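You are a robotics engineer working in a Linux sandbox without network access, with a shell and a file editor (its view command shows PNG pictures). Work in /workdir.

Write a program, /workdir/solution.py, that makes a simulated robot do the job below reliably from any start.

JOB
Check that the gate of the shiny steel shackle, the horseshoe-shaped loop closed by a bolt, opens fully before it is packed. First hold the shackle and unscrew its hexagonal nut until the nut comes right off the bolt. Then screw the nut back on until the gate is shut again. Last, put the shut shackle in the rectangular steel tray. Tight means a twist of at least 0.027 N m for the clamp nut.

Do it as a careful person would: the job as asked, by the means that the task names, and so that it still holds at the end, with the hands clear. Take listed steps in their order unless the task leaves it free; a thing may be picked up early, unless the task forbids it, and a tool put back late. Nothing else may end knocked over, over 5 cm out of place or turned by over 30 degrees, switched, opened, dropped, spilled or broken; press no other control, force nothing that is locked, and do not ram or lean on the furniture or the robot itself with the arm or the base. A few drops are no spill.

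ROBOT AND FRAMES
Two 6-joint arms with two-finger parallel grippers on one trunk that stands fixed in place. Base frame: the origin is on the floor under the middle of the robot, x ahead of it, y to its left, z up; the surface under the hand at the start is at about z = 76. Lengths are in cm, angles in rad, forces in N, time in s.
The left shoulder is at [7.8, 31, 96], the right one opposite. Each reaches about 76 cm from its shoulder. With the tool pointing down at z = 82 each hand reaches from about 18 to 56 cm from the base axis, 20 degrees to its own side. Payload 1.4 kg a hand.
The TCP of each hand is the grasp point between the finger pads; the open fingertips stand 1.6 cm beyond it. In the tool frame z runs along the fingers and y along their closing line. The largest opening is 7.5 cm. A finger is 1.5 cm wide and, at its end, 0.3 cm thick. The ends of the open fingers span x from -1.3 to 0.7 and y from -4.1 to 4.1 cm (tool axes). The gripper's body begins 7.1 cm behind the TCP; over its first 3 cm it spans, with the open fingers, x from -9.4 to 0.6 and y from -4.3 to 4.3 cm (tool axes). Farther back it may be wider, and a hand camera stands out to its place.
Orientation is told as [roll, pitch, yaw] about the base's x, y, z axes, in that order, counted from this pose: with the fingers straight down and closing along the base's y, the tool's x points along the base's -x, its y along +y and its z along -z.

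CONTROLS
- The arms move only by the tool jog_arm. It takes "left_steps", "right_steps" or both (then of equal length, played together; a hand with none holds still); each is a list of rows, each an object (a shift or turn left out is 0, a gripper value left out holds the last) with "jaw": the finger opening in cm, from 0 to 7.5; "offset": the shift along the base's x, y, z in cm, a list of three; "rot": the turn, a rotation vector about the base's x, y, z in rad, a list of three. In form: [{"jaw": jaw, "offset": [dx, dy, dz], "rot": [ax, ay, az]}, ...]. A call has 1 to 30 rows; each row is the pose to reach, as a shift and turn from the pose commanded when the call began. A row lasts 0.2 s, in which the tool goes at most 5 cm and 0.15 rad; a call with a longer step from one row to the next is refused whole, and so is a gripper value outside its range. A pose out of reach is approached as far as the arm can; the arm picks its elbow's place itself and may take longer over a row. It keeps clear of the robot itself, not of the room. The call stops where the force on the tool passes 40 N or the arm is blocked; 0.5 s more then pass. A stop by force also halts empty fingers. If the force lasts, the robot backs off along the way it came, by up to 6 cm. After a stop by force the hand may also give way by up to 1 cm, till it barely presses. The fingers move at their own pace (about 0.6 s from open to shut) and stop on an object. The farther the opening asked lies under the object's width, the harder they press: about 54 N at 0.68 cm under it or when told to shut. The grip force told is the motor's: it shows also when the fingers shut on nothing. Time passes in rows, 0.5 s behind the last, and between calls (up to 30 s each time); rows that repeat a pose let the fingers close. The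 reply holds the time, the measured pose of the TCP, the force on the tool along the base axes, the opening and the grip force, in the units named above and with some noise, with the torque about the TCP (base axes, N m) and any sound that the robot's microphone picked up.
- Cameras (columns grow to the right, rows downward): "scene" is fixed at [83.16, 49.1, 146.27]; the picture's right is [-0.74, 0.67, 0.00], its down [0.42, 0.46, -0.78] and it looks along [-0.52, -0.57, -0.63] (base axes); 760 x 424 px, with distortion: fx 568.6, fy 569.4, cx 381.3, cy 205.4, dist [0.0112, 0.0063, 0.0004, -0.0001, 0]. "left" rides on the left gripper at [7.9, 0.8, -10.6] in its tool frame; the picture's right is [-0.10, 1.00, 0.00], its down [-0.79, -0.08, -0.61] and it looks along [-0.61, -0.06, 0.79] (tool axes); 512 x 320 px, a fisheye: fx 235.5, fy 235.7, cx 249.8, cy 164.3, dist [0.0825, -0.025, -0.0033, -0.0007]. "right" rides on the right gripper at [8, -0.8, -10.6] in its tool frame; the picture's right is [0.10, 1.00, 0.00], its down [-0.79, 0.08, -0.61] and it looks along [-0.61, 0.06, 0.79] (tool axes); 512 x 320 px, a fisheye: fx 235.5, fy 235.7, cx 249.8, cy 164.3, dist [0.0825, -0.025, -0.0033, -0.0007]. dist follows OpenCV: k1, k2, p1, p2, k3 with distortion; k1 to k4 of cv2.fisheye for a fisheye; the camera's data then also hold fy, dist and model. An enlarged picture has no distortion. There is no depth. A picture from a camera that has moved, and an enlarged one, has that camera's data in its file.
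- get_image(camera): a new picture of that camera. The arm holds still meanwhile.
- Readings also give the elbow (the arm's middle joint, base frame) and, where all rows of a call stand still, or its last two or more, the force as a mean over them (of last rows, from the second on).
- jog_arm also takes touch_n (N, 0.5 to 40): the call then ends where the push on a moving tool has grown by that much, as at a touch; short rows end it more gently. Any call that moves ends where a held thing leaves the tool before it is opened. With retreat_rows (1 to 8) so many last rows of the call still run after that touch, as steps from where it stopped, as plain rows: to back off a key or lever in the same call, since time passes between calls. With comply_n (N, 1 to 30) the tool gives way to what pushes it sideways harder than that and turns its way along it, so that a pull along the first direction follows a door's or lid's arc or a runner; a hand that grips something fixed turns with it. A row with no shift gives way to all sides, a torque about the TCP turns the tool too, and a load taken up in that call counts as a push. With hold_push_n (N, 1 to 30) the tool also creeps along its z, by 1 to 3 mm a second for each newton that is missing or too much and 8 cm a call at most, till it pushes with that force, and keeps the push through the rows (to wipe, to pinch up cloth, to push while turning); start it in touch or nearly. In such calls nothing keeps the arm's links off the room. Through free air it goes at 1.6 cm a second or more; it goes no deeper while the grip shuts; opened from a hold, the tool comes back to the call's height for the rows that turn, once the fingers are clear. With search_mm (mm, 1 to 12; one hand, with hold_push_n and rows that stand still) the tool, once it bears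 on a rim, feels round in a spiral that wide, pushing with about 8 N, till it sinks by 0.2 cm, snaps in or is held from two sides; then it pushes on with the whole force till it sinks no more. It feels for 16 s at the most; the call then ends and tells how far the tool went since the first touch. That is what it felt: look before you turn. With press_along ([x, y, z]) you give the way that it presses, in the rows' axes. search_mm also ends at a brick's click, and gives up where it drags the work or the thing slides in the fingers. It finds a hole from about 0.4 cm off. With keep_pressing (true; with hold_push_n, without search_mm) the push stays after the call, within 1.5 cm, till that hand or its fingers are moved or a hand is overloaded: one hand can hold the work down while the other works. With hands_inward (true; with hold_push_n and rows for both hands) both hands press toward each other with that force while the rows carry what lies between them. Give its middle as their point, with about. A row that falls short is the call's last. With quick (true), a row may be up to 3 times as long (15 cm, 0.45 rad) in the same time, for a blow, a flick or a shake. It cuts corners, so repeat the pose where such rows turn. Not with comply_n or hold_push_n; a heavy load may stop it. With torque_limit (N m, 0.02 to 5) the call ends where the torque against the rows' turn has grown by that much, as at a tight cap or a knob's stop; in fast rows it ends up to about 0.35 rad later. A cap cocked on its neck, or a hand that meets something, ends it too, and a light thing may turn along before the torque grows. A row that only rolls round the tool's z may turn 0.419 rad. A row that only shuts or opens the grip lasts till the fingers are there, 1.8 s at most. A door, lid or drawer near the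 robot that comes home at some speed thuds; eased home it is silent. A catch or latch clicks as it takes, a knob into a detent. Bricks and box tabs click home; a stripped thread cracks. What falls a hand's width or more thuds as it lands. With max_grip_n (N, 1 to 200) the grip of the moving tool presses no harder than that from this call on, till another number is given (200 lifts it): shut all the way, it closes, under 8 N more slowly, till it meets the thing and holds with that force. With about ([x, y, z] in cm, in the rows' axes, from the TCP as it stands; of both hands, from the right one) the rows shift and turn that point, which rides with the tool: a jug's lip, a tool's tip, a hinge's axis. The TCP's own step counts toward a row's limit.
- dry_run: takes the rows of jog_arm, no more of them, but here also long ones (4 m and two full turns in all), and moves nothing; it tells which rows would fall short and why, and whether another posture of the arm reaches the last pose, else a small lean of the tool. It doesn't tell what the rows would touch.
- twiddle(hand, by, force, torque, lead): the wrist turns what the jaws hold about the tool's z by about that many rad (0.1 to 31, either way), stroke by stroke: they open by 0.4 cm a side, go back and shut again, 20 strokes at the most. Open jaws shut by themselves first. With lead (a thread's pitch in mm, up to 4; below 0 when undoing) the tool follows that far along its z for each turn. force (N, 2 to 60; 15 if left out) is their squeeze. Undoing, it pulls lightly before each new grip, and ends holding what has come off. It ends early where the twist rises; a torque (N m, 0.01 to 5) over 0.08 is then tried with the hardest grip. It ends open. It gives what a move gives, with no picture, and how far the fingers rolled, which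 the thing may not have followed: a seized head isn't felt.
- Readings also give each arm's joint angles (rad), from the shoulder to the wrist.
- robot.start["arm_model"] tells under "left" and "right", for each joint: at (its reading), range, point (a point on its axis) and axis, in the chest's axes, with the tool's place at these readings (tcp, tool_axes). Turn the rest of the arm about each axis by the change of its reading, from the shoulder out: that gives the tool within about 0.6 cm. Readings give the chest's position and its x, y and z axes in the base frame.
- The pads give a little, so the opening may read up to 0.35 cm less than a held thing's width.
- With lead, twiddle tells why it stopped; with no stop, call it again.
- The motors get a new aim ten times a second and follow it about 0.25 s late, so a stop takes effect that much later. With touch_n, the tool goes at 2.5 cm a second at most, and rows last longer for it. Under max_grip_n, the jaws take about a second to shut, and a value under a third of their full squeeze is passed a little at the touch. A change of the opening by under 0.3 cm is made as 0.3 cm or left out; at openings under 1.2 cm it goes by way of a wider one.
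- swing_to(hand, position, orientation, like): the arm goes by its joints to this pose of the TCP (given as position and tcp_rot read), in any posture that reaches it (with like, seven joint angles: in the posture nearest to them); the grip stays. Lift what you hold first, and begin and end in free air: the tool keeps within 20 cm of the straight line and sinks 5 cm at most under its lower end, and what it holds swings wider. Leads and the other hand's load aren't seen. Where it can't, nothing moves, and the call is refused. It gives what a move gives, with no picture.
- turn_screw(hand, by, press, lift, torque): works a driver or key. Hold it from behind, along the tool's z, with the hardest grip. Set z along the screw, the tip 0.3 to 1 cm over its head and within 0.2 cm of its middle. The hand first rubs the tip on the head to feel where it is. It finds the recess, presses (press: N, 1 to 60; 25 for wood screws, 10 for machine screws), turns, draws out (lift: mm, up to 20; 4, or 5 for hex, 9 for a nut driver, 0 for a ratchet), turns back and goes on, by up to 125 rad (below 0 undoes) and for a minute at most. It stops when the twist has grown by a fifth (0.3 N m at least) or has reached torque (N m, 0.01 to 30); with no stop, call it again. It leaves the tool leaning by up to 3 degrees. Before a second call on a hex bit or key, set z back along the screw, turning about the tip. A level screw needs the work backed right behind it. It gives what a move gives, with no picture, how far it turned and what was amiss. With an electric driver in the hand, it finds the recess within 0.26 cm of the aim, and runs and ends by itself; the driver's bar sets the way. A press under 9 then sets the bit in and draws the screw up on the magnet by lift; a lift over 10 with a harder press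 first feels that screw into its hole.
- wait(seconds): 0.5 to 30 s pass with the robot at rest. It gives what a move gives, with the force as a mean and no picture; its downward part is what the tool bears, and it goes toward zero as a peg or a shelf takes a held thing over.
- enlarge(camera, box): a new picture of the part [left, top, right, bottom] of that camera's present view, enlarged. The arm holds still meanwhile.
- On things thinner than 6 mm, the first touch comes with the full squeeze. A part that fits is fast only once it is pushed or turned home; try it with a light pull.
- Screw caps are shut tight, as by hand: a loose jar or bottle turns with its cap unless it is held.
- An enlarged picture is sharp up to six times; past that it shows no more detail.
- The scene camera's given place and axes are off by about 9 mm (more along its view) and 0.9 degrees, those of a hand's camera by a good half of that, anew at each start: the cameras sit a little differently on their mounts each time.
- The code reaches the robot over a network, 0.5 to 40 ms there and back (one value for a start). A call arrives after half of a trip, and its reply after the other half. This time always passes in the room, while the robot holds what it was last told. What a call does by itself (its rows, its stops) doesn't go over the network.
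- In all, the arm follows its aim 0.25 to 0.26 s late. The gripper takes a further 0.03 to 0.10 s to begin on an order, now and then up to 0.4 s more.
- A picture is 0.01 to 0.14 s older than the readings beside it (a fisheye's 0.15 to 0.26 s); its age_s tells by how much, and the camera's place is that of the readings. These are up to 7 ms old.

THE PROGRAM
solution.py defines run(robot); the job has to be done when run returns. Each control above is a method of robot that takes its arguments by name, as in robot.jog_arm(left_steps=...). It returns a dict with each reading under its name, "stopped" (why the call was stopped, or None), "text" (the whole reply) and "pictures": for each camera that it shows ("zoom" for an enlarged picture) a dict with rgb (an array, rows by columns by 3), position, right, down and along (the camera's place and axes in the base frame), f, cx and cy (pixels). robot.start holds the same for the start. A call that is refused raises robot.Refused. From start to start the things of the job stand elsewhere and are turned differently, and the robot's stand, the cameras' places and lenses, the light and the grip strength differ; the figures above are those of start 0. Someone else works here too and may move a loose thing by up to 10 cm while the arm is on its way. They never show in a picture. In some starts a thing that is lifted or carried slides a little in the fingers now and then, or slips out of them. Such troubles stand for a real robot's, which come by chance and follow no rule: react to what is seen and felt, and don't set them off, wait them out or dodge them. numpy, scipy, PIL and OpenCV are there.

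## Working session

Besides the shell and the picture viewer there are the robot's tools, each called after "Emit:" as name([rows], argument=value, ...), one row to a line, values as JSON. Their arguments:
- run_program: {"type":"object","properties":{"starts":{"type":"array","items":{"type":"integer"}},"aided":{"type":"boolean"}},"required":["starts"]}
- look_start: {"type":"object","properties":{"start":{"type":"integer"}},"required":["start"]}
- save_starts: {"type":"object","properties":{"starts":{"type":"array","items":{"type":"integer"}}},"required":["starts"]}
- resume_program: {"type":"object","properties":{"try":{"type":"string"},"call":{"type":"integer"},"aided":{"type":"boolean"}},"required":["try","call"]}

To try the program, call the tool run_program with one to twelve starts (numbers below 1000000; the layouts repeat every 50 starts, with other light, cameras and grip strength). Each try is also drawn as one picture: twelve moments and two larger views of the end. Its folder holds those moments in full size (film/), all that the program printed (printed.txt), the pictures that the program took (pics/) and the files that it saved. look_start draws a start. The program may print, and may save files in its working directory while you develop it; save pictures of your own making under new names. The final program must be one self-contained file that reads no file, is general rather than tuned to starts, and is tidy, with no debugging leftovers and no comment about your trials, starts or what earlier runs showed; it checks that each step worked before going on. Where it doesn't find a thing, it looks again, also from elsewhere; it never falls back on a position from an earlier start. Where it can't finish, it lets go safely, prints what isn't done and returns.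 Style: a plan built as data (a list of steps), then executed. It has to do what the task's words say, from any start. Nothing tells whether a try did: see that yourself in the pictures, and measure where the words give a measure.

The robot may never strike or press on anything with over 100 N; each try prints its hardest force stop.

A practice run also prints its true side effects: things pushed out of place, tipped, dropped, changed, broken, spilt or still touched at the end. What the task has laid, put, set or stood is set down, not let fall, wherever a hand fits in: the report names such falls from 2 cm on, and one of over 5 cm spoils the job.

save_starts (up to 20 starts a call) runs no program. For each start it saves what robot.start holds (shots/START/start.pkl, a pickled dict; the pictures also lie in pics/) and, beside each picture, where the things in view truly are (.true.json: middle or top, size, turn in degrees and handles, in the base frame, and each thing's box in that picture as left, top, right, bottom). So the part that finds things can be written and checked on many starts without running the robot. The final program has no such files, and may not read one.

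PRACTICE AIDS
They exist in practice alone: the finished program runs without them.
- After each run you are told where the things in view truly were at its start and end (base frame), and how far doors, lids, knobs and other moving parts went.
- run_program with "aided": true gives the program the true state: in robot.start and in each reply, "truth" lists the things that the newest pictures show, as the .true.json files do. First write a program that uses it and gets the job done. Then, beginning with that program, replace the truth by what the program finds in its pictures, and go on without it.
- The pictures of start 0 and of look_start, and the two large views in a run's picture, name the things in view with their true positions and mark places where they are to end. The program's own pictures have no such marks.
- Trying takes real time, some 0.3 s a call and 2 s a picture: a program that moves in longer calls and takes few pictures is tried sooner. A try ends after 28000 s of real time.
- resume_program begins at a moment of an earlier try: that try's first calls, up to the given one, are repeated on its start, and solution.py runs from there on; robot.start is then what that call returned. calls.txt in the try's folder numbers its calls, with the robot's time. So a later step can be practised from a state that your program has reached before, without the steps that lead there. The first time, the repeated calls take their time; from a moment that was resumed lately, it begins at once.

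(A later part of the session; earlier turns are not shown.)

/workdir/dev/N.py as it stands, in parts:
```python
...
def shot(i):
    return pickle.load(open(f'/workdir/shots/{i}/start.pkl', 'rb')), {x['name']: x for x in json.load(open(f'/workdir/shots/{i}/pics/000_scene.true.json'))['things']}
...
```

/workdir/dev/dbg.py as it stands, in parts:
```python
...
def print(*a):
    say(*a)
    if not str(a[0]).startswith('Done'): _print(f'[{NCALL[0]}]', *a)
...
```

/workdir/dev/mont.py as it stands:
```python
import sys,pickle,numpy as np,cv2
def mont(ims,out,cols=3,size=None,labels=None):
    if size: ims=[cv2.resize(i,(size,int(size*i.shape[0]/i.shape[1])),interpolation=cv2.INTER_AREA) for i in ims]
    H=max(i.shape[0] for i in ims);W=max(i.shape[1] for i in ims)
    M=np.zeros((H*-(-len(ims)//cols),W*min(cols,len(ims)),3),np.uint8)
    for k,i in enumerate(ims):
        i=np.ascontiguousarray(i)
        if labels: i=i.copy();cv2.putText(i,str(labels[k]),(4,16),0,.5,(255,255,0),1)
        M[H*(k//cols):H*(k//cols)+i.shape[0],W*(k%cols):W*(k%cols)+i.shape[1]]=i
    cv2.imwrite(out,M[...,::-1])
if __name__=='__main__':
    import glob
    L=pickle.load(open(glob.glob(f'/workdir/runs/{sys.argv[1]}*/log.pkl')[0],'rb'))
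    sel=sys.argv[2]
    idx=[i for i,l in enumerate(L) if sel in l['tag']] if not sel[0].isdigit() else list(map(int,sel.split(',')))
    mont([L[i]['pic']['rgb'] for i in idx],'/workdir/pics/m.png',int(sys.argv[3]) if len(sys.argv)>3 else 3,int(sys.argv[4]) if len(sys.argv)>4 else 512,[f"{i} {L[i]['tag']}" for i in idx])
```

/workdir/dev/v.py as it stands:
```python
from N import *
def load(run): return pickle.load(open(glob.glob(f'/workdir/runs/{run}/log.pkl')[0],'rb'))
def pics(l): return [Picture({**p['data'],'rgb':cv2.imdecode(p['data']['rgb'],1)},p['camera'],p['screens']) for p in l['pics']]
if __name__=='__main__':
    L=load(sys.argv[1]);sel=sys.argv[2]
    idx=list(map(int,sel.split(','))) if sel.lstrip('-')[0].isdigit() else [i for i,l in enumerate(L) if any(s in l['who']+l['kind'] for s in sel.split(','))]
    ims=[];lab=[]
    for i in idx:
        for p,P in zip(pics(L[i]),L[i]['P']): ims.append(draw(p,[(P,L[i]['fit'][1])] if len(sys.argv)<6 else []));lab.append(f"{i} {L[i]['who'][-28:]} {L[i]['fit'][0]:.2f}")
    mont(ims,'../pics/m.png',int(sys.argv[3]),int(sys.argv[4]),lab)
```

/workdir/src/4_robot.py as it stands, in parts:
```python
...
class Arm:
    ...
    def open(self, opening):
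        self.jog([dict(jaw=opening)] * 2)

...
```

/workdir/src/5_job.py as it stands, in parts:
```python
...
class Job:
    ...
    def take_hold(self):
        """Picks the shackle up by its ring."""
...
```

```bash
cd /workdir; cat src/3_vision.py; ls runs | tail -30; cat dev/b.sh
```

```text
# ----------------------------------------------------------------------------------------------
# Pictures and model fitting
# ----------------------------------------------------------------------------------------------

def sample(image, pixels):
    pixels = pixels.astype(np.float32)
    return cv2.remap(image, pixels[..., 0], pixels[..., 1], cv2.INTER_LINEAR, borderMode=cv2.BORDER_REPLICATE)


def edge_field(gray, blur):
    """Edge directions as doubled angles, so that it doesn't matter which side is the brighter."""
    gx, gy = cv2.Sobel(gray, -1, 1, 0) / 8, cv2.Sobel(gray, -1, 0, 1) / 8
    strength = gx * gx + gy * gy + .03 ** 2
    return cv2.GaussianBlur(np.dstack([(gx * gx - gy * gy) / strength, 2 * gx * gy / strength]), (0, 0), blur)


def line_field(gray):
    """The same for thin bright lines, such as the rim of a band of steel."""
    gray = cv2.GaussianBlur(gray, (0, 0), 1)
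    xx, yy, xy = (-cv2.Sobel(gray, -1, *order) / 4 for order in ((2, 0), (0, 2), (1, 1)))
    slant = np.hypot(xx - yy, 2 * xy) + 1e-6
    strength = np.clip(xx + yy, 0, slant)
    return cv2.GaussianBlur(np.dstack([xx - yy, 2 * xy]) * (strength / (strength + .02) / slant)[..., None], (0, 0), .6)


def doubled(normals):
    a, b = normals.T
    return np.c_[a * a - b * b, 2 * a * b].astype(np.float32)


class Picture:
    """A picture with its lens, its camera's pose and what screens its view."""

    def __init__(self, data, camera, screens=()):
        self.data, self.rgb, self.camera, self.screens = data, data['rgb'], camera, screens
        self.size = np.array(self.rgb.shape[1::-1])

    @cached_property
    def smooth(self):
        return cv2.GaussianBlur(self.rgb.astype(np.float32), (0, 0), .8)

    @cached_property
    def gray(self):
        return np.log(self.smooth + 40).mean(2)

    @cached_property
    def gradient(self):
        return np.dstack([cv2.Sobel(self.gray, -1, 1, 0), cv2.Sobel(self.gray, -1, 0, 1)]) / 8

    @cached_property
    def coarse_edges(self):
        return edge_field(cv2.resize(self.gray, None, fx=.5, fy=.5, interpolation=cv2.INTER_AREA), 1.2)

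    def project(self, T, points):
        """Pixels of points that are given in the frame T."""
        x, y, z = np.moveaxis(apply(inv(self.camera) @ T, points), -1, 0)
        lens, k = self.data, self.data.get('dist')
        if lens.get('model') == 'fisheye':
            r = np.hypot(x, y) + 1e-12
            angle = np.arctan2(r, z)
            a = np.minimum(angle * angle, 2)
            scale = angle * (1 + a * (k[0] + a * (k[1] + a * (k[2] + a * k[3])))) / r
            x, y = x * scale, y * scale
        else:
            x, y = x / np.maximum(z, .1), y / np.maximum(z, .1)
            if k is not None:
                a = np.minimum(x * x + y * y, 1)
                scale = 1 + a * (k[0] + a * (k[1] + a * k[4]))
                x, y = x * scale, y * scale
        return np.stack([lens['f'] * x + lens['cx'], lens.get('fy', lens['f']) * y + lens['cy']], -1)

    def shows(self, pixels, border=3):
        return ((pixels > border) & (pixels < self.size - 1 - border)).all(-1)

    def outline(self, shape, T, thinning=1):
        """The edge points of a shape at T that this camera has a free view of."""
        back = inv(T)
        return shape.outline(apply(back, self.camera[:3, 3]), [apply(back, s) for s in self.screens], thinning)

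    def trace(self, T, points, runs):
        """Pixels of edge points, and the edges' normals in the picture."""
        pixels = self.project(T, points)
        return pixels, unit(self.project(T, points + .01 * runs) - pixels)[:, ::-1] * [1, -1]

    def edge_match(self, pixels, normals):
        """From 0 to 1: how clearly each pixel lies on an edge with that normal."""
        gradient = sample(self.gradient, pixels)
        across, whole = (gradient * normals).sum(-1) ** 2, (gradient * gradient).sum(-1)
        return np.maximum(4 * across - 3 * whole, 0) / (whole + .02 ** 2)

    def share_shown(self, shape, T):
        """The share of the whole outline of a shape at T that shows as an edge."""
        pixels, normals = self.trace(T, *self.outline(shape, T))
        if not len(pixels):
            return 0
        matches = self.edge_match(pixels + np.multiply.outer((-1, 0, 1), normals), normals).max(0)
        return matches @ self.shows(pixels) / len(shape.outline(apply(inv(T), self.camera[:3, 3]))[0])

    def nearest_edges(self, pixels, normals, reach):
        """How far along its normal each pixel is from an edge, and how far that can be trusted."""
        steps = np.arange(-reach - 2, reach + 3)
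        lines = pixels[:, None] + steps[:, None] * normals[:, None]
        aside = normals[:, None, ::-1] * [-2, 2]
        colours = sum(sample(self.smooth, lines + k * aside) for k in (-1, 0, 1)) / 3
        change = (colours[:, 2:] - colours[:, :-2]) / 2
        strength = np.sqrt(change.mean(2) ** 2 + 4 * change.var(2))
        before, here, after, steps = strength[:, :-2], strength[:, 1:-1], strength[:, 2:], steps[2:-2]
        merit = ((here >= before) & (here > after)) * here / (here + 6) * np.exp(-(steps / reach) ** 2)
        best = np.arange(len(pixels)), merit.argmax(1)
        a, b, c = before[best], here[best], after[best]
        offsets = steps[best[1]] + np.clip(.5 * (a - c) / np.minimum(a - 2 * b + c, -1e-6), -.5, .5)
        return offsets, (merit[best] > 0) * b * b / (b * b + 9) * self.shows(pixels)


Fit = namedtuple('Fit', 'score pose')


def best_of(fits):
    return max(fits, key=lambda fit: fit.score, default=Fit(0, None))


def refine(pictures, outline, T, freedom, reaches):
    """Moves the pose T till outline(picture, T) lies on the pictures' edges.

    freedom tells how far T may be off along and about its own axes; reaches are the search
    widths of the rounds, in pixels. The score is the share of the outline that found an edge."""
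    first, stiffness = T, 1 / np.asarray(freedom, float) ** 2
    nudges = [pose(e[:3], e[3:]) for e in 1e-4 * np.eye(6)]
    for reach in reaches:
        found, in_view = [], 0
        for picture in pictures:
            points, runs = outline(picture, T)
            if len(points) > 5:
                pixels, normals = picture.trace(T, points, runs)
                slopes = [((picture.project(T @ n, points) - pixels) * normals).sum(1) / 1e-4 for n in nudges]
                found.append(np.column_stack([*slopes, *picture.nearest_edges(pixels, normals, reach)]))
                in_view += picture.shows(pixels).sum()
        if not found:
            return Fit(0, T)
        found = np.vstack(found)
        slopes, offsets, trust = found[:, :6], found[:, 6], found[:, 7]
        move, spread = np.zeros(6), max(reach / 2, 1.4)
        pull = stiffness * parts_of(inv(first) @ T)
        for width in (1.5, .75, .75, .75, .75, .75):
            weights = trust / (1 + ((offsets - slopes @ move) / (spread * width)) ** 2) ** 2 / spread ** 2
            move = np.linalg.solve(slopes.T * weights @ slopes + np.diag(stiffness), slopes.T * weights @ offsets - pull)
        T = T @ pose(move[:3], move[3:])
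    return Fit((trust * np.exp(-.5 * (offsets - slopes @ move) ** 2)).sum() / max(in_view, .7 * len(found)), T)


def fit_shape(pictures, shape, T, freedom, reaches):
    return refine(pictures, lambda picture, at: picture.outline(shape, at), T, freedom, reaches)


def slide(picture, shape, T, reach):
    """Shifts a shape across an enlarged picture, by up to reach pixels, to where it matches best."""
    pixels, normals = picture.trace(T, *picture.outline(shape, T, 1.5))
    seen = picture.shows(pixels)
    if not seen.any():
        return Fit(0, T)
    r = reach // 2
    field = np.pad(picture.coarse_edges, ((r, r), (r, r), (0, 0)))
    votes = sum(field[v:v + 2 * r + 1, u:u + 2 * r + 1] * way
                for (u, v), way in zip((pixels[seen] / 2 + .25).astype(int), doubled(normals[seen]))).sum(2)
    dv, du = 2 * (np.array(np.unravel_index(votes.argmax(), votes.shape)) - r)
    middle = pixels.mean(0) - [picture.data['cx'], picture.data['cy']]
    was, now = (unit(np.r_[p, picture.data['f']]) for p in (middle, middle + [du, dv]))
    return Fit(votes.max() / len(pixels), picture.camera @ pose(turn=np.cross(was, now)) @ inv(picture.camera) @ T)


def search(picture, shape, guesses, reach, keep, freedom=(2, 2, 2, .2, .2, .2), either_way=False):
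    """The best fit of a shape near any of the guessed poses, whose distance may be off too."""
    eye, slid = picture.camera[:3, 3], []
    for T in guesses:
        for farther in np.array([-1, 0, 1]) * reach / 1800:
            slid.append(slide(picture, shape, pose((T[:3, 3] - eye) * farther) @ T, reach))
    slid.sort(key=lambda fit: -fit.score)
    reaches = (16, 12, 9, 7, 5, 4, 3, 3)
    fits = [fit_shape([picture], shape, fit.pose, freedom, reaches) for fit in slid[:keep]]
    if either_way:
        fits.append(fit_shape([picture], shape, best_of(fits).pose @ OVERTURNED, freedom, reaches))
    return best_of(fits)


def scan_nut(pictures, T, shifts):
    """The best match of the nut among all its turns about its axis and these shifts in the frame T."""
    fits = []
    for turn in np.arange(16) * np.pi / 48:
        matches = [np.zeros((len(shifts), 1))]
        for picture in pictures:
            points, runs = (apply(turned(y=turn), v) for v in picture.outline(NUT, T @ turned(y=turn), 2))
            if len(points):
                pixels = picture.project(T, points + shifts[:, None])
                matches.append(picture.edge_match(pixels, picture.trace(T, points, runs)[1]))
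        scores = np.hstack(matches).mean(1)
        fits.append(Fit(scores.max(), T @ pose(shifts[scores.argmax()], (0, turn, 0))))
    return best_of(fits)


def from_above(picture, cell, height):
    """A grid of points this high over the bench, their shades in the picture, and which of them it shows."""
    grid = np.dstack(np.meshgrid(np.arange(10, 90, cell), np.arange(-55, 55, cell), BENCH + height))
    pixels = picture.project(np.eye(4), grid)
    return grid, sample(picture.gray, pixels), picture.shows(pixels)[..., None]


def peaks(grid, merit, count, apart):
    """The indices of the best points of a grid that lie at least so far apart."""
    for _ in range(count):
        at = np.unravel_index(merit.argmax(), merit.shape)
        merit = np.where(norm(grid - grid[at], axis=2) < apart, -np.inf, merit)
        yield at


def find_lumps(picture, count):
    """Level frames where a small thing stands out on the bench: edges of all directions, with few around."""
    def blurred(image, width):
        return cv2.GaussianBlur(image, (0, 0), width / .3)
    grid, shades, shown = from_above(picture, .3, 1.5)
    field = edge_field(shades / 2, .1) * shown
    mixed = blurred(norm(field, axis=2), 2) - norm(blurred(field, 2), axis=2)
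    return [shifted(*grid[at][:2], BENCH) for at in peaks(grid, blurred(mixed, 2) - blurred(mixed, 6), count, 7)]


def find_rims(picture, count, cell=.35):
    """The poses on the bench at which the tray's rim would best match the picture."""
    points, runs = TRAY.outline(np.array([.1, .1, 1e3]), thinning=cell / TRAY.spacing)
    points, runs = (v[points[:, 2] > TRAY_SIZE[2] - .1] for v in (points, runs))
    grid, shades, shown = from_above(picture, cell, TRAY_SIZE[2])
    field = (edge_field(shades, 1) + 3 * line_field(shades)) * shown
    half = int(norm(TRAY_SIZE) / 2 / cell) + 2
    turns, votes = [turned(z=k * np.pi / 60) for k in range(60)], []
    for turn in turns:
        u, v = (np.round(apply(turn, points)[:, :2] / cell).astype(int) + half).T
        kernel = np.zeros((2 * half + 1, 2 * half + 1, 2), np.float32)
        np.add.at(kernel, (v, u), -doubled(apply(turn, runs)[:, :2]))
        votes.append(sum(cv2.filter2D(field[..., k], -1, kernel[..., k], borderType=cv2.BORDER_CONSTANT) for k in (0, 1)))
    best_turn = np.argmax(votes, 0)
    return [shifted(*grid[at][:2], BENCH) @ turns[best_turn[at]] for at in peaks(grid, np.max(votes, 0), count, 2)]


def fit_mount(pictures, openings):
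    """A hand camera's true pose in the tool frame, from pictures of its own fingers.

    The pictures' cameras are given in the tool frame."""
    opening_of = dict(zip(pictures, openings))
    shift = np.zeros(3)
    for step, n in ((.25, 7), (.12, 3), (.05, 3)):
        grid = step * np.mgrid[-n:n + 1, -n:n + 1, -5:6].reshape(3, -1).T * [1, 1, 1.8]
        shifts, contrast = shift + grid @ pictures[0].camera[:3, :3].T, 0
        for picture in pictures:
            points, runs = finger_outline(opening_of[picture], .25)
            shade = np.log(np.clip(cv2.GaussianBlur(picture.smooth.mean(2), (0, 0), 1.3), 25, 110))
            aside = picture.trace(np.eye(4), points, runs)[1] * max(1.5, step * picture.data['f'] / 13)
            pixels = picture.project(np.eye(4), points + shifts[:, None])
            contrast = contrast + (sample(shade, pixels + aside) - sample(shade, pixels - aside)).mean(1)
        shift = shifts[np.abs(contrast).argmax()]
    fit = refine(pictures, lambda picture, _: finger_outline(opening_of[picture], .12), pose(shift),
                 (.5, .5, .5, .01, .01, .01), (8, 6, 4, 3, 3, 2))
    return Fit(fit.score, inv(fit.pose) @ pictures[0].camera)


042_start207
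042_start208
042_start210
042_start211
042_start212
043_start101
043_start109
043_start111
043_start112
043_start113
043_start114
043_start115
043_start117
043_start118
043_start119
043_start151
043_start166
044_start118
045_start118
045_start150
045_start152
045_start153
045_start154
045_start155
045_start156
045_start157
045_start158
045_start159
045_start160
045_start161
#!/bin/bash
# b.sh [extra dev files]: dev build
cd /workdir/dev; cat ../src/[1-9]_*.py dbg.py "$@" > ../solution.py; python3 -m py_compile ../solution.py
```

```bash
cd /workdir; sed -n 300,325p src/5_job.py; cat dev/dbg.py; ls runs/045_start161; tail -40 runs/045_start161/log.txt | cut -c1-220
```

```text
    def calibrate(self):
        for arm in self.arms:
            for lookout in LOOKOUTS:
                self.stand_off(arm, lookout)
                pictures, openings = [], []
                for opening in (4, WIDE_OPEN):
                    arm.open(opening)
                    picture = arm.camera.close_up(arm.tool, [(0, -5.8, 0), (0, 5.8, 0)], 0)
                    pictures.append(Picture(picture.data, arm.camera.mount))
                    openings.append(arm.opening)
                fit = fit_mount(pictures, openings)
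                if fit.score > SURE + .1:
                    arm.camera.mount = fit.pose
                    break
            else:
                raise Setback(f'the {arm.side} camera does not show its own fingers')
            self.stand_off(arm, PARKED)

    def clear_of_tray(self, arm, tool):
        """Whether the camera and the open fingers of a hand at this pose keep off the tray's walls."""
        points = apply(tool, [arm.camera.mount[:3, 3], (0, 4, 0), (0, -4, 0)])
        over = np.maximum(points[:, 2] - BENCH - TRAY_SIZE[2], 0)
        return (np.hypot(inside_by(self.tray, points), over) > (2.8, 1, 1)).all()

    def best_grasp(self, arms, turns):
        """The grasp for the lying shackle: within reach, clear of the tray and, if it can be, fit for the work."""


# ---- dev only ----
import pickle, time, traceback, functools
np.set_printoptions(precision=3, suppress=True, linewidth=170)
LOG = []; JOB = [None]; NCALL = [0]; TRUTH = {}
def _clock(): return JOB[0].scene.link.readings['clock'] if JOB[0] and hasattr(JOB[0], 'scene') else 0
_print = print; _LOGF = [None]
def say(*a):
    if not _LOGF[0]: _LOGF[0] = open('log.txt', 'w')
    _print(f'[{NCALL[0]} {_clock()}]', *a, file=_LOGF[0], flush=True)
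def print(*a):
    say(*a)
    if not str(a[0]).startswith('Done'): _print(f'[{NCALL[0]}]', *a)
def _pack(p): return dict(data={k: (cv2.imencode('.png', v)[1] if k == 'rgb' else v) for k, v in p.data.items()}, camera=p.camera, screens=[s.astype('f4') for s in p.screens])
_call = Link.call
def call(self, control, **a):
    try: r = _call(self, control, **a); NCALL[0] += 1
    except Setback as e: print('REFUSED', e, str(a)[:400]); raise
    ex = [l for l in r['text'].split('\n') if l and not l.startswith(('left_', 'right_', 'chest', 'clock', 'right joints allow', 'left joints allow'))]
    if control == 'jog_arm' and ex: say('   >>', ex)
    return r
Link.call = call
def _wrap(name, after):
    f = globals()[name]
    def g(*a, **k):
        r = f(*a, **k); after(r, *a, **k); return r
    globals()[name] = g
def _who(): return '/'.join(f.name for f in traceback.extract_stack() if hasattr(Job, f.name) and f.name[0] != '_')
def _log(kind, pics, shape, fit, guess):
    LOG.append(dict(kind=kind, who=_who(), call=NCALL[0], pics=[_pack(p) for p in pics], fit=tuple(fit), guess=guess, P=[p.outline(shape, fit.pose)[0].astype('f4') for p in pics]))
def _s(r, picture, shape, guesses, reach, *a, **k):
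    _log('shackle', [picture], shape, r, guesses[0]); say(f'  #{len(LOG) - 1}', _who(), reach, f'{r.score:.2f}', 'd', parts_of(inv(guesses[0]) @ r.pose))
_wrap('search', _s)
def _f(r, pictures, shape, T, *a):
    if shape is NUT: _log('nut', pictures, shape, r, T); say(f'  #{len(LOG) - 1} NUT {r.score:.2f}', parts_of(r.pose))
    if shape is TRAY:
        r = Fit(pictures[0].share_shown(TRAY, r.pose), r.pose)
        if LOG and LOG[-1]['kind'] == 'tray' and LOG[-1]['call'] == NCALL[0]:
            if LOG[-1]['fit'][0] > r.score: return 
            LOG.pop()
        _log('tray', pictures, shape, r, T)
_wrap('fit_shape', _f)
_wrap('fit_mount', lambda r, p, o: say(f'  MOUNT {r.score:.2f}', parts_of(inv(p[0].camera) @ r.pose)))
def _m(name, after):
    f = getattr(Job, name)
    @functools.wraps(f)
    def g(self, *a, **k):
        r = f(self, *a, **k); after(self, r, *a, **k); return r
    setattr(Job, name, g)
def _held(j): return parts_of(ring_grasp(.55) @ j.held @ (np.eye(4) if j.holder.side == 'left' else OVERTURNED) @ shifted(RING_MIDDLE)) - [RING_MIDDLE, 0, 0, 0, 0, 0]
_m('spot_tray', lambda j, r, c: say(f'  #{len(LOG) - 1} TRAY {c.name} {LOG[-1]["fit"][0]:.2f}', r if r is None else parts_of(r)))
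_m('sight', lambda j, r, *a, **k: say('     bearing', np.array(j.bearing())))
_m('check_hold', lambda j, r: say('  HELD', _held(j), j.holder.opening, j.holder.reading('grasp_force')))
_m('read_loose_nut', lambda j, r: say('  INHAND', j.nut_in_hand))
_m('turn_nut', lambda j, r, *a, **k: say('TURNED', r, round(j.nut_y, 3), j.turner.opening, j.holder.opening))
BEAR = []
_m('sight', lambda j, r, *a, **k: BEAR.append(apply(inv(j.seen) @ j.turner.tool, (0, 0, .7))))
_nca = Job.nut_comes_along
def nut_comes_along(j):
    BEAR.clear(); r = _nca(j); say('PULL', r, '/'.join(f'{norm(b - BEAR[0]):.2f}'.lstrip('0') for b in BEAR[1:])); return r
Job.nut_comes_along = nut_comes_along
_init = Job.__init__
def init(self, robot): JOB[0] = self; _init(self, robot)
Job.__init__ = init
def _state(tag):
    j = JOB[0]
    pickle.dump(dict(job={k: v for k, v in vars(j).items() if k not in ('arms', 'holder', 'turner', 'scene')}, holder=j.holder.side, offset=j.scene.offset, arms=[(a.sag, a.command, a.camera.mount) for a in j.arms], start=START[0]), open(f'state_{NCALL[0]}.pkl', 'wb'))
def _step(s):
    def act(j): _state(s.name); say('STEP', s.name); return s.action(j)
    return s._replace(action=act)
PLAN = [_step(s) for s in PLAN]
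START = [None]; RESUME = None; _run = run
def run(robot):
    START[0] = {k: v for k, v in robot.start.items() if k != 'truth'}; t0 = time.time()
    if RESUME:
        st = pickle.load(open(f'/workdir/runs/{RESUME[0]}/state_{RESUME[1]}.pkl', 'rb')); now = robot.start; START[0] = st['start']; NCALL[0] = RESUME[1]
        class Proxy:
            start = st['start']
            def __getattr__(s, k): return getattr(real, k)
        real, robot = robot, Proxy()
        def init2(self, r):
            init(self, r); vars(self).update(st['job']); self.scene.link.readings.update(now); self.scene.offset = st.get('offset', self.scene.offset)
            self.holder, self.turner = self.arms if st['holder'] == 'left' else self.arms[::-1]
            for a, v in zip(self.arms, st['arms']): a.sag, a.command, a.camera.mount = v
            self.scene.link.call('wait', seconds=.5)
        Job.__init__ = init2
    try: _run(robot)
    except SystemExit: pass
    finally:
        pickle.dump(LOG, open('log.pkl', 'wb')); print('real', round(time.time() - t0), 'cpu', round(time.process_time()))
_m('slip_nut_on', lambda j, r, *a: say('SLIPON', r, j.off_from(j.on_bolt(0, j.showing_roll))[:3, 3]))
_lower = Arm.lower
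def lower(self, T):
    mv = self.move; L = []
    def move(X, *a, **k): mv(X, *a, **k); L.append(f"{(X - T)[2, 3]:.1f}:{(self.tool - X)[2, 3]:.2f}/{self.reading('contact_force')[2]:.0f}")
    self.move = move
    try: return _lower(self, T)
    finally: del self.move; say('  LOWER', *L)
Arm.lower = lower
calls.txt
film
film.png
log.pkl
log.txt
pics
printed.txt
solution.py
state_0.pkl
state_1.pkl
state_15.pkl
state_178.pkl
state_184.pkl
state_208.pkl
state_3.pkl
state_325.pkl
state_34.pkl
state_342.pkl
state_344.pkl
state_364.pkl
state_49.pkl
[322 538.8]   HELD [-0.146  0.001 -0.138  0.     0.179 -0.003] 5.6 51.0
[323 538.8]   #114 NUT 0.54 [-0.001 -2.6   -0.001  0.     0.178  0.   ]
[325 541.8]    >> ['stopped in row 3 (right hand): the torque grew by the amount asked; the commanded pose is now the measured one']
[325 541.8] TURNED True -2.597 1.59 5.6
[325 541.8] Done: screw the nut down.
[325 541.8] STEP tighten the nut
[329 544.7]   #115 tighten/turn_nut/grip_nut/centre/sight 50 0.71 d [-0.245 -0.007  0.071  0.     0.001 -0.001]
[329 544.7]      bearing [ 0.218 -3.946 -0.7  ]
[331 545.6]   #116 tighten/turn_nut/grip_nut/centre/sight 50 0.71 d [-0.041  0.053  0.004  0.001 -0.001  0.003]
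[331 545.6]      bearing [ 0.146 -3.929 -0.699]
[332 545.6]   #117 tighten/turn_nut/grip_nut/read_nut/check_hold 50 0.69 d [-0.001 -0.001  0.001 -0.001  0.001 -0.   ]
[332 545.6]   HELD [-0.148 -0.001 -0.139 -0.     0.18  -0.003] 5.6 51.2
[333 545.6]   #118 NUT 0.44 [ 0.002 -2.529  0.006 -0.     0.177 -0.   ]
[335 553.3]    >> ['stopped in row 12 (right hand): the torque grew by the amount asked; the commanded pose is now the measured one']
[335 553.3] TURNED True -2.522 1.54 5.6
[336 553.3]   #119 tighten/sight 50 0.74 d [ 0.328 -0.062 -0.123 -0.003  0.001 -0.01 ]
[336 553.3]      bearing [ 0.135 -3.929 -0.407]
[338 554.7]   #120 tighten/read_nut/check_hold 50 0.68 d [ 0.001  0.    -0.001  0.    -0.     0.   ]
[338 554.7]   HELD [-0.147 -0.    -0.139  0.     0.179 -0.003] 5.6 51.1
[339 554.7]   #121 NUT 0.66 [ 0.    -2.511  0.001  0.     0.354 -0.   ]
[341 556.0]   #122 tighten/read_nut/check_hold 50 0.69 d [ 0. -0.  0.  0.  0. -0.]
[341 556.0]   HELD [-0.147 -0.001 -0.14   0.     0.18  -0.003] 5.6 50.7
[342 556.0]   #123 NUT 0.56 [ 0.    -2.599  0.002  0.     0.255  0.   ]
[342 556.0] Done: tighten the nut.
[342 556.0] STEP take the free hand away
[344 563.0] Done: take the free hand away.
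[344 563.0] STEP lay the shackle in the tray
[345 563.0]   #124 lay_in_tray/check_hold 50 0.70 d [ 0.     0.001 -0.001 -0.    -0.    -0.   ]
[345 563.0]   HELD [-0.147 -0.001 -0.139 -0.     0.179 -0.003] 5.6 51.3
[346 563.0]   #125 TRAY right 0.92 [ 46.893 -10.582  76.     -0.069  -0.037   1.872]
[348 566.8]   #126 lay_in_tray/check_hold 50 0.73 d [ 0.    -0.    -0.003  0.001 -0.001 -0.   ]
[348 566.8]   HELD [-0.147 -0.002 -0.138  0.     0.179 -0.004] 5.6 50.9
[349 566.8]   #127 TRAY scene 0.84 [ 42.735 -14.633  76.     -0.009   0.05    1.881]
[362 584.6]   LOWER 8.0:-0.88/-5 6.5:0.46/-1 5.0:-0.21/0 4.0:-0.00/-1 3.4:0.16/0 2.8:0.22/0 2.2:0.60/2 1.6:-0.10/-0 1.0:0.25/1 0.4:0.16/0 -0.2:0.59/2 -0.8:1.18/3 -1.4:1.78/4
[364 589.9] Done: lay the shackle in the tray.
[364 589.9] STEP see that it lies in the tray
[366 594.3]   #128 TRAY scene 0.91 [ 42.767 -14.692  76.     -0.012   0.045   1.893]
[368 594.3]   #129 confirm/find_shackle/look_round/spot_shackle 120 0.73 d [ 6.665  5.983  4.192  0.035 -0.    -0.93 ]
[368 594.3] Done: see that it lies in the tray.
[368 594.3] real 919 cpu 46
```

```bash
cd /workdir; head -40 runs/045_start161/log.txt | cut -c1-200; cat runs/045_start161/printed.txt | head -30; cd dev; python3 - <<'E'
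import pickle
for n in (3,15,34,49,344,364):
    st=pickle.load(open(f'/workdir/runs/045_start161/state_{n}.pkl','rb'))
    print(n, st['offset'], None if st['job']['tray'] is None else st['job']['tray'][:3,3], None if st['job']['lying'] is None else st['job']['lying'][:3,3])
E
cat v2.py; cat N.py; cat sm.py
```

```text
[0 0.0] STEP find the tray
[1 0.0]   #0 TRAY scene 0.92 [ 42.688 -14.669  76.     -0.008   0.045   1.887]
[1 0.0] Done: find the tray.
[1 0.0] STEP find the shackle
[3 0.0]   #1 find_shackle/look_round/spot_shackle 120 0.82 d [ 4.264  3.348  3.172 -0.02   0.006  0.015]
[3 0.0] Done: find the shackle.
[3 0.0] STEP find how the hand cameras sit
[8 10.1]   MOUNT 0.86 [ 0.053  0.325  0.224  0.003 -0.014 -0.003]
[14 16.7]   MOUNT 0.93 [ 0.324 -0.181  0.531 -0.005  0.007 -0.009]
[15 19.3] Done: find how the hand cameras sit.
[15 19.3] STEP take hold of the shackle
[17 19.3]   #2 take_hold/spot_shackle 120 0.82 d [ 4.264  3.349  3.173 -0.02   0.006  0.015]
[20 27.7]   #3 take_hold 110 0.15 d [-0.378 -0.258  2.938  3.088  0.014  0.113]
[21 27.7]   #4 take_hold 170 0.73 d [ 2.028  3.825 -0.023 -0.035 -0.001  0.04 ]
[23 27.7]   #5 take_hold/spot_shackle 120 0.80 d [ 3.337  3.313  3.078 -0.02   0.007  0.015]
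[25 42.2]   #6 take_hold 50 0.72 d [ 0.332  0.334  0.295 -0.003 -0.002  0.005]
[27 43.7]   #7 take_hold 50 0.72 d [ 0.057 -0.009  0.052  0.     0.002 -0.   ]
[29 45.4]   #8 take_hold 50 0.72 d [ 0.016  0.011  0.056 -0.001 -0.001 -0.002]
[31 46.7]   #9 take_hold 50 0.72 d [-0.002  0.011  0.002  0.001  0.     0.   ]
[34 51.0]   #10 take_hold/check_hold 50 0.75 d [-0.079 -0.043 -0.029 -0.     0.001  0.   ]
[34 51.0]   HELD [-0.162 -0.001 -0.111  0.     0.202 -0.002] 5.6 50.7
[34 51.0] Done: take hold of the shackle.
[34 51.0] STEP bring the free hand to the nut
[35 51.0]   #11 bring_hands_together/check_hold 50 0.74 d [ 0.001  0.001 -0.001  0.     0.    -0.   ]
[35 51.0]   HELD [-0.161 -0.    -0.112  0.     0.202 -0.002] 5.6 50.7
[40 56.1]   #12 bring_hands_together/check_hold 50 0.70 d [-0.001  0.    -0.    -0.     0.     0.   ]
[40 56.1]   HELD [-0.162  0.    -0.113 -0.     0.202 -0.002] 5.6 50.9
[44 61.8]   #13 bring_hands_together/sight 110 0.65 d [-0.618 -0.235  1.352  0.132 -0.009 -0.054]
[44 61.8]      bearing [ 1.101 -9.937  0.463]
[46 64.0]   #14 bring_hands_together/sight 110 0.70 d [-0.198 -0.166 -0.259 -0.003  0.007  0.004]
[46 64.0]      bearing [ 0.27  -6.696  0.496]
[49 66.7]   #15 bring_hands_together/centre/sight 50 0.70 d [ 0.047 -0.167  0.216  0.005 -0.001 -0.002]
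[49 66.7]      bearing [ 0.1   -5.639  0.498]
[49 66.7] Done: bring the free hand to the nut.
[49 66.7] STEP unscrew the nut
[54 72.6]   #16 unscrew/turn_nut/grip_nut/centre/sight 50 0.62 d [-0.21  -0.328 -0.194  0.001 -0.004  0.002]
[54 72.6]      bearing [ 0.457 -3.701  2.14 ]
[57 74.2]   #17 unscrew/turn_nut/grip_nut/centre/sight 50 0.63 d [ 0.239 -0.086  0.143  0.001  0.001 -0.002]
[57 74.2]      bearing [ 0.406 -3.758  2.14 ]
[62 77.3]   #18 unscrew/turn_nut/grip_nut/centre/sight 50 0.62 d [ 0.011  0.007 -0.007 -0.002  0.    -0.   ]
[368] real 919 cpu 46
3 [0. 0.] [ 42.68805808 -14.66943419  76.        ] [58.73717779  5.76589712 77.6       ]
15 [0. 0.] [ 42.68805808 -14.66943419  76.        ] [58.73717779  5.76589712 77.6       ]
34 [0. 0.] [ 42.68805808 -14.66943419  76.        ] [61.10138003 10.00993186 77.73059218]
49 [0. 0.] [ 42.68805808 -14.66943419  76.        ] [61.10138003 10.00993186 77.73059218]
344 [0. 0.] [ 42.68805808 -14.66943419  76.        ] [61.10138003 10.00993186 77.73059218]
364 [0. 0.] [ 42.7348989  -14.63328121  76.        ] [61.10138003 10.00993186 77.73059218]
# v2.py cols size run:idx,idx run:idx ... (append r to idx for raw)
from v import *
ims=[];lab=[]
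for a in sys.argv[3:]:
    run,sel=a.split(':'); L=load(run)
    for t in sel.split(','):
        i=int(t.rstrip('r'))
        for p,P in zip(pics(L[i]),L[i]['P']): ims.append(draw(p,[] if t[-1]=='r' else [(P,L[i]['fit'][1])]));lab.append(f"{run} {i} {L[i]['fit'][0]:.2f}")
mont(ims,'../pics/m.png',int(sys.argv[1]),int(sys.argv[2]),lab)
import glob, json, sys, pickle, time
for f in sorted(glob.glob('/workdir/src/[1-9]_*.py')): exec(compile(open(f).read(), f, 'exec'))
from mont import mont
np.set_printoptions(precision=3, suppress=True, linewidth=170)
def draw(pic, items, scale=1):
    im = cv2.resize(pic.rgb, None, fx=scale, fy=scale, interpolation=cv2.INTER_CUBIC)
    for (shape, T), col in zip(items, [(255, 0, 0), (0, 255, 0), (0, 200, 255), (255, 255, 0), (255, 0, 255)] * 3):
        if T is None: continue
        P = pic.outline(shape, T)[0] if isinstance(shape, Shape) else shape
        for u, v in np.clip(pic.project(T, P), -1e4, 1e4): cv2.circle(im, (int(((u + .5) * scale - .5) * 16), int(((v + .5) * scale - .5) * 16)), 18, col, -1, cv2.LINE_AA, 4)
    return im
def shot(i):
    return pickle.load(open(f'/workdir/shots/{i}/start.pkl', 'rb')), {x['name']: x for x in json.load(open(f'/workdir/shots/{i}/pics/000_scene.true.json'))['things']}
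ALL = list(range(20)) + list(range(50, 70))
# sm.py RUN : one line per try
import sys,glob,re,numpy as np
for d in sorted(glob.glob(f'/workdir/runs/{sys.argv[1]}_*'),key=lambda d:int(d.split('start')[1])):
    L=open(d+'/log.txt').read().split('\n')
    g=lambda p:[m.group(1) for l in L if (m:=re.search(p,l))]
    H=[np.array(h.split(),float) for h in g(r'HELD \[(.*?)\]')]
    dh=np.abs(np.array(H)-H[0]).max(0) if H else np.zeros(6)
    mn=lambda p:min(map(float,g(p)),default=0)
    print(d.split('start')[1].rjust(4),'slip',''.join(x[0] for x in g(r'SLIPON (\w+)')),'pull',' '.join(g(r'PULL \w+ (\S+)')),'turns',len(g(r'(TURNED)')),'y',g(r'TURNED \w+ (\S+)')[-1:],
      f'held {dh[:3].max():.2f} {dh[3:].max():.2f}','min sight',mn(r'sight \d+ (\S+)'),'hold',mn(r'check_hold \d+ (\S+)'),'nut',mn(r'NUT (\S+)'),'conf',g(r'confirm/\S*spot_shackle \d+ (\S+)')[:7],'tray',' '.join(g(r'TRAY (\w+ \S+)')).replace('scene ','s').replace('right ','r').replace('left ','l')[:60])
```

View /workdir/runs/045_start161/film.png

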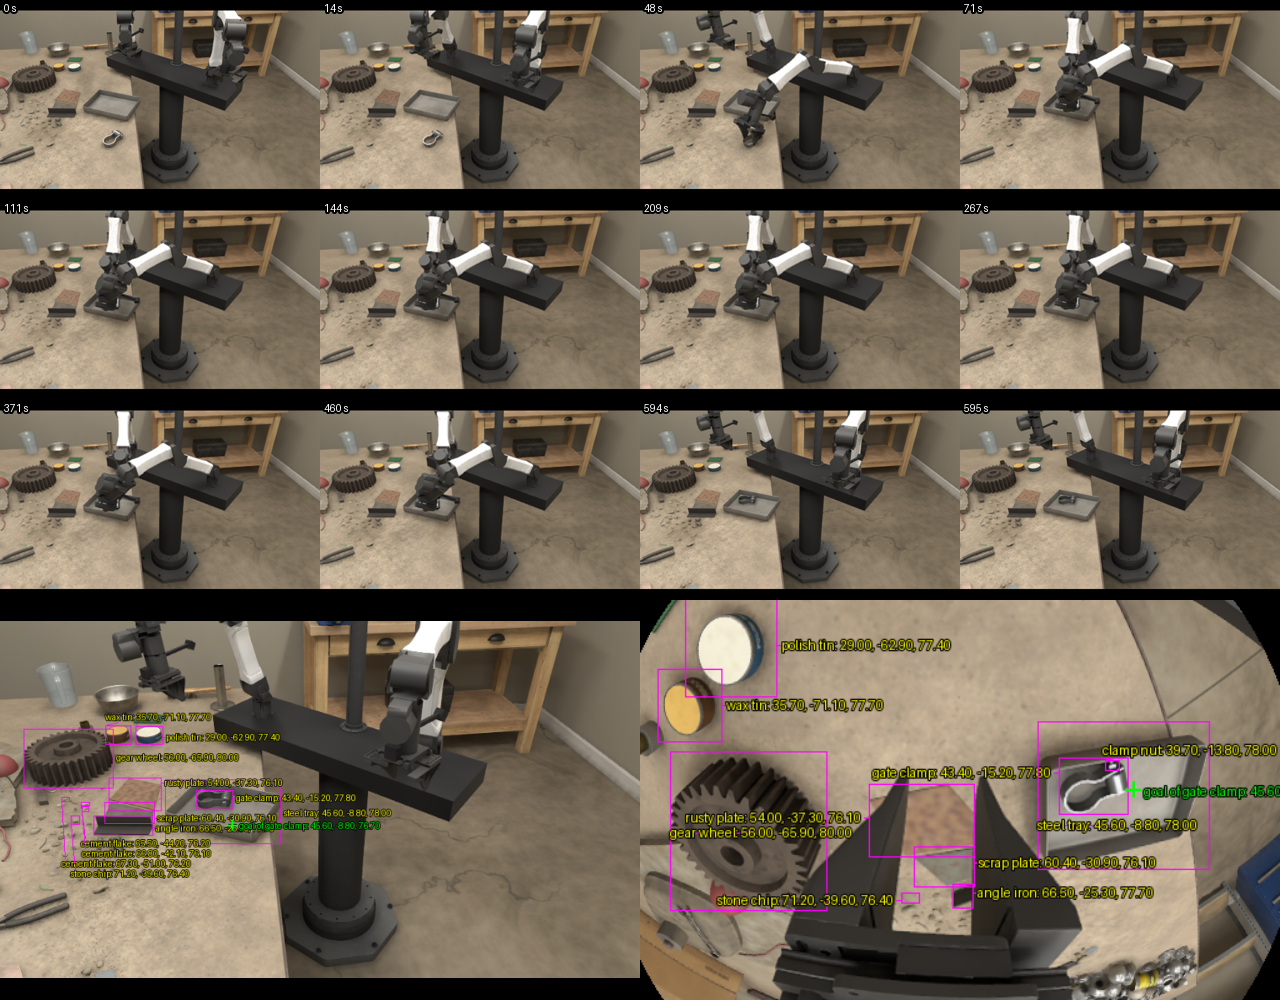

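```bash
cd /workdir/dev; cat > tr.py <<'E'
from N import *
import re
for run in sys.argv[1:]:
  for d in sorted(glob.glob(f'/workdir/runs/{run}_*')):
    s=int(d.split('start')[1]); L=open(d+'/log.txt').read()
    th=shot(s%50)[1]; t=th['steel tray']; 
    tp=np.array(t.get('middle',t.get('top')))[:2]
    tr=[(m[0],np.array(m[1].split(),float)[:2]-tp) for m in re.findall(r'TRAY (\w+) \S+ \[(.*?)\]',L)]
    sg=re.findall(r'take_hold(/spot_shackle)? (\d+) (\S+)',L)
    st=pickle.load(open(sorted(glob.glob(d+'/state_*'),key=lambda f:int(f.split('_')[-1][:-4]))[-1],'rb'))
    print(s,'off',st['offset'].round(1),' '.join(f'{n[0]}{norm(e):.1f}' for n,e in tr),'|',' '.join(('s' if a else 'h')+c[1:] for a,b,c in sg if b!='50'))
E
python3 tr.py 036 043 045
```

```text
Traceback (most recent call last):
  File "/workdir/dev/tr.py", line 7, in <module>
    tp=np.array(t.get('middle',t.get('top')))[:2]
       ~~~~~~~~~~~~~~~~~~~~~~~~~~~~~~~~~~~~~~^^^^
IndexError: too many indices for array: array is 0-dimensional, but 1 were indexed
```

```bash
cd /workdir/dev; python3 -c "
from N import *
print(shot(0)[1]['steel tray'])"
```

```text
{'name': 'steel tray', 'centre': [36.2, -14.1, 78.0], 'size': [26.0, 18.0, 4.0], 'yaw': 22.0, 'tilt': 0, 'foot_top_z': [76.0, 80.0], 'box': [254, 175, 408, 301]}
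```

```bash
cd /workdir/dev; sed -i "s/t.get('middle',t.get('top'))/t['centre']/" tr.py; python3 tr.py 036 043 045
```

```text
100 off [ 0.2 -2.4] s1.3 r0.9 r1.0 r1.1 | s.71 h.35 h.70 s.69
101 off [1.4 2. ] s2.0 s0.4 s0.6 s0.6 s0.6 | s.75 h.74 s.76 s.76 h.78 s.76
102 off [2.  0.4] s2.7 r1.5 s1.1 s1.0 | s.77 h.73 s.78
103 off [-0.1  1. ] s0.6 r0.9 s1.4 s1.4 | s.76 h.71 s.75
104 off [-0.8 -1.5] s1.5 r0.9 s0.7 s0.9 | s.14 s.16 s.14 s.16 s.16 h.70 s.63
105 off [1.6 0.4] s1.6 r2.6 s0.6 s0.4 | s.68 h.74 s.18 s.13 s.68
106 off [0.1 1.3] s2.1 r1.7 s0.9 s0.9 | s.72 h.75 s.17 s.72
107 off [ 1.3 -0.2] s1.3 r3.0 s0.1 s0.1 | s.71 h.71 s.70
108 off [ 2.3 -0.3] s2.8 r2.2 s1.3 s1.4 | s.76 h.74 s.76
110 off [ 1.9 -0.1] s2.3 r2.0 s1.1 s1.0 | s.76 h.76 s.73
116 off [ 0.8 -2.1] s1.2 r0.8 s1.4 s1.3 | s.76 h.74 s.74
59 off [ 0.7 -0.5] s0.9 r1.7 r0.2 s0.2 | s.74 h.74 s.16 s.67
101 off [1.3 1.7] s2.0 r3.1 s0.3 s0.3 | s.75 h.74 s.76
109 off [-1.5 -0.9] s2.0 r1.6 s0.6 s0.6 | s.75 h.75 s.73
111 off [0.1 0.9] s1.5 r2.2 s0.7 s0.6 | s.74 h.72 s.72
112 off [ 0.5 -1.2] s0.3 r3.0 s0.9 s0.9 | s.78 h.72 s.77
113 off [-0.8  0.3] s0.3 r1.5 s0.6 s0.6 | s.77 h.75 s.74
114 off [0.9 1.3] s1.6 r1.0 s0.1 s0.1 | s.76 h.73 s.75
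115 off [-0.7  2.3] s3.9 r1.3 s1.4 s1.5 | s.19 s.74 h.73 s.19 s.71
117 off [ 0.3 -0.9] s0.2 r0.9 s0.8 s0.8 | s.74 h.73 s.73
118 off [-0.3  0. ] s0.6 | s.78 h.72 s.75
119 off [ 0.6 -0.7] s1.2 r3.8 s0.5 s0.5 | s.78 h.73 s.77
151 off [-0.2  0.2] s0.4 r3.2 s0.2 s0.2 | s.73 h.73 s.73
166 off [-1.2 -2. ] s2.2 r0.9 s0.7 s0.7 | s.82 h.74 s.82
118 off [-0.3  0. ] s0.6 r2.5 s0.4 s0.4 | s.78 h.72 s.75
150 off [ 2.4 -0.6] s2.2 r0.9 r0.7 s0.9 | s.70 h.74 s.68
152 off [ 1.  -0.5] s1.3 r1.5 s1.1 s1.0 | s.82 h.77 s.82
153 off [ 0.1 -1.1] s1.9 r0.9 s0.8 s0.9 | s.76 h.73 s.70
154 off [ 1.6 -3.3] s2.4 r0.9 s1.3 s1.3 | s.48 s.23 s.20 s.23 s.20 h.26 h.74 s.66
155 off [-0.1 -0.6] s1.3 r2.4 s0.7 s0.8 | s.78 h.74 s.76
156 off [1.5 4.1] s3.6 r1.7 s0.9 s0.8 | s.66 h.18 h.73 s.65
157 off [0.6 0.3] s1.1 r3.0 s0.6 s0.7 | s.75 h.74 s.74
158 off [0.2 0.2] s1.4 r2.1 s1.1 s1.1 | s.71 h.74 s.70
159 off [-1.3 -1.8] s2.9 r1.6 s1.1 s1.0 | s.74 h.77 s.74
160 off [-0.8  1.9] s2.2 r1.8 s0.5 s0.5 | s.75 h.73 s.75
161 off [0. 0.] s6.6 r2.2 s6.5 s6.5 | s.82 h.15 h.73 s.80
```

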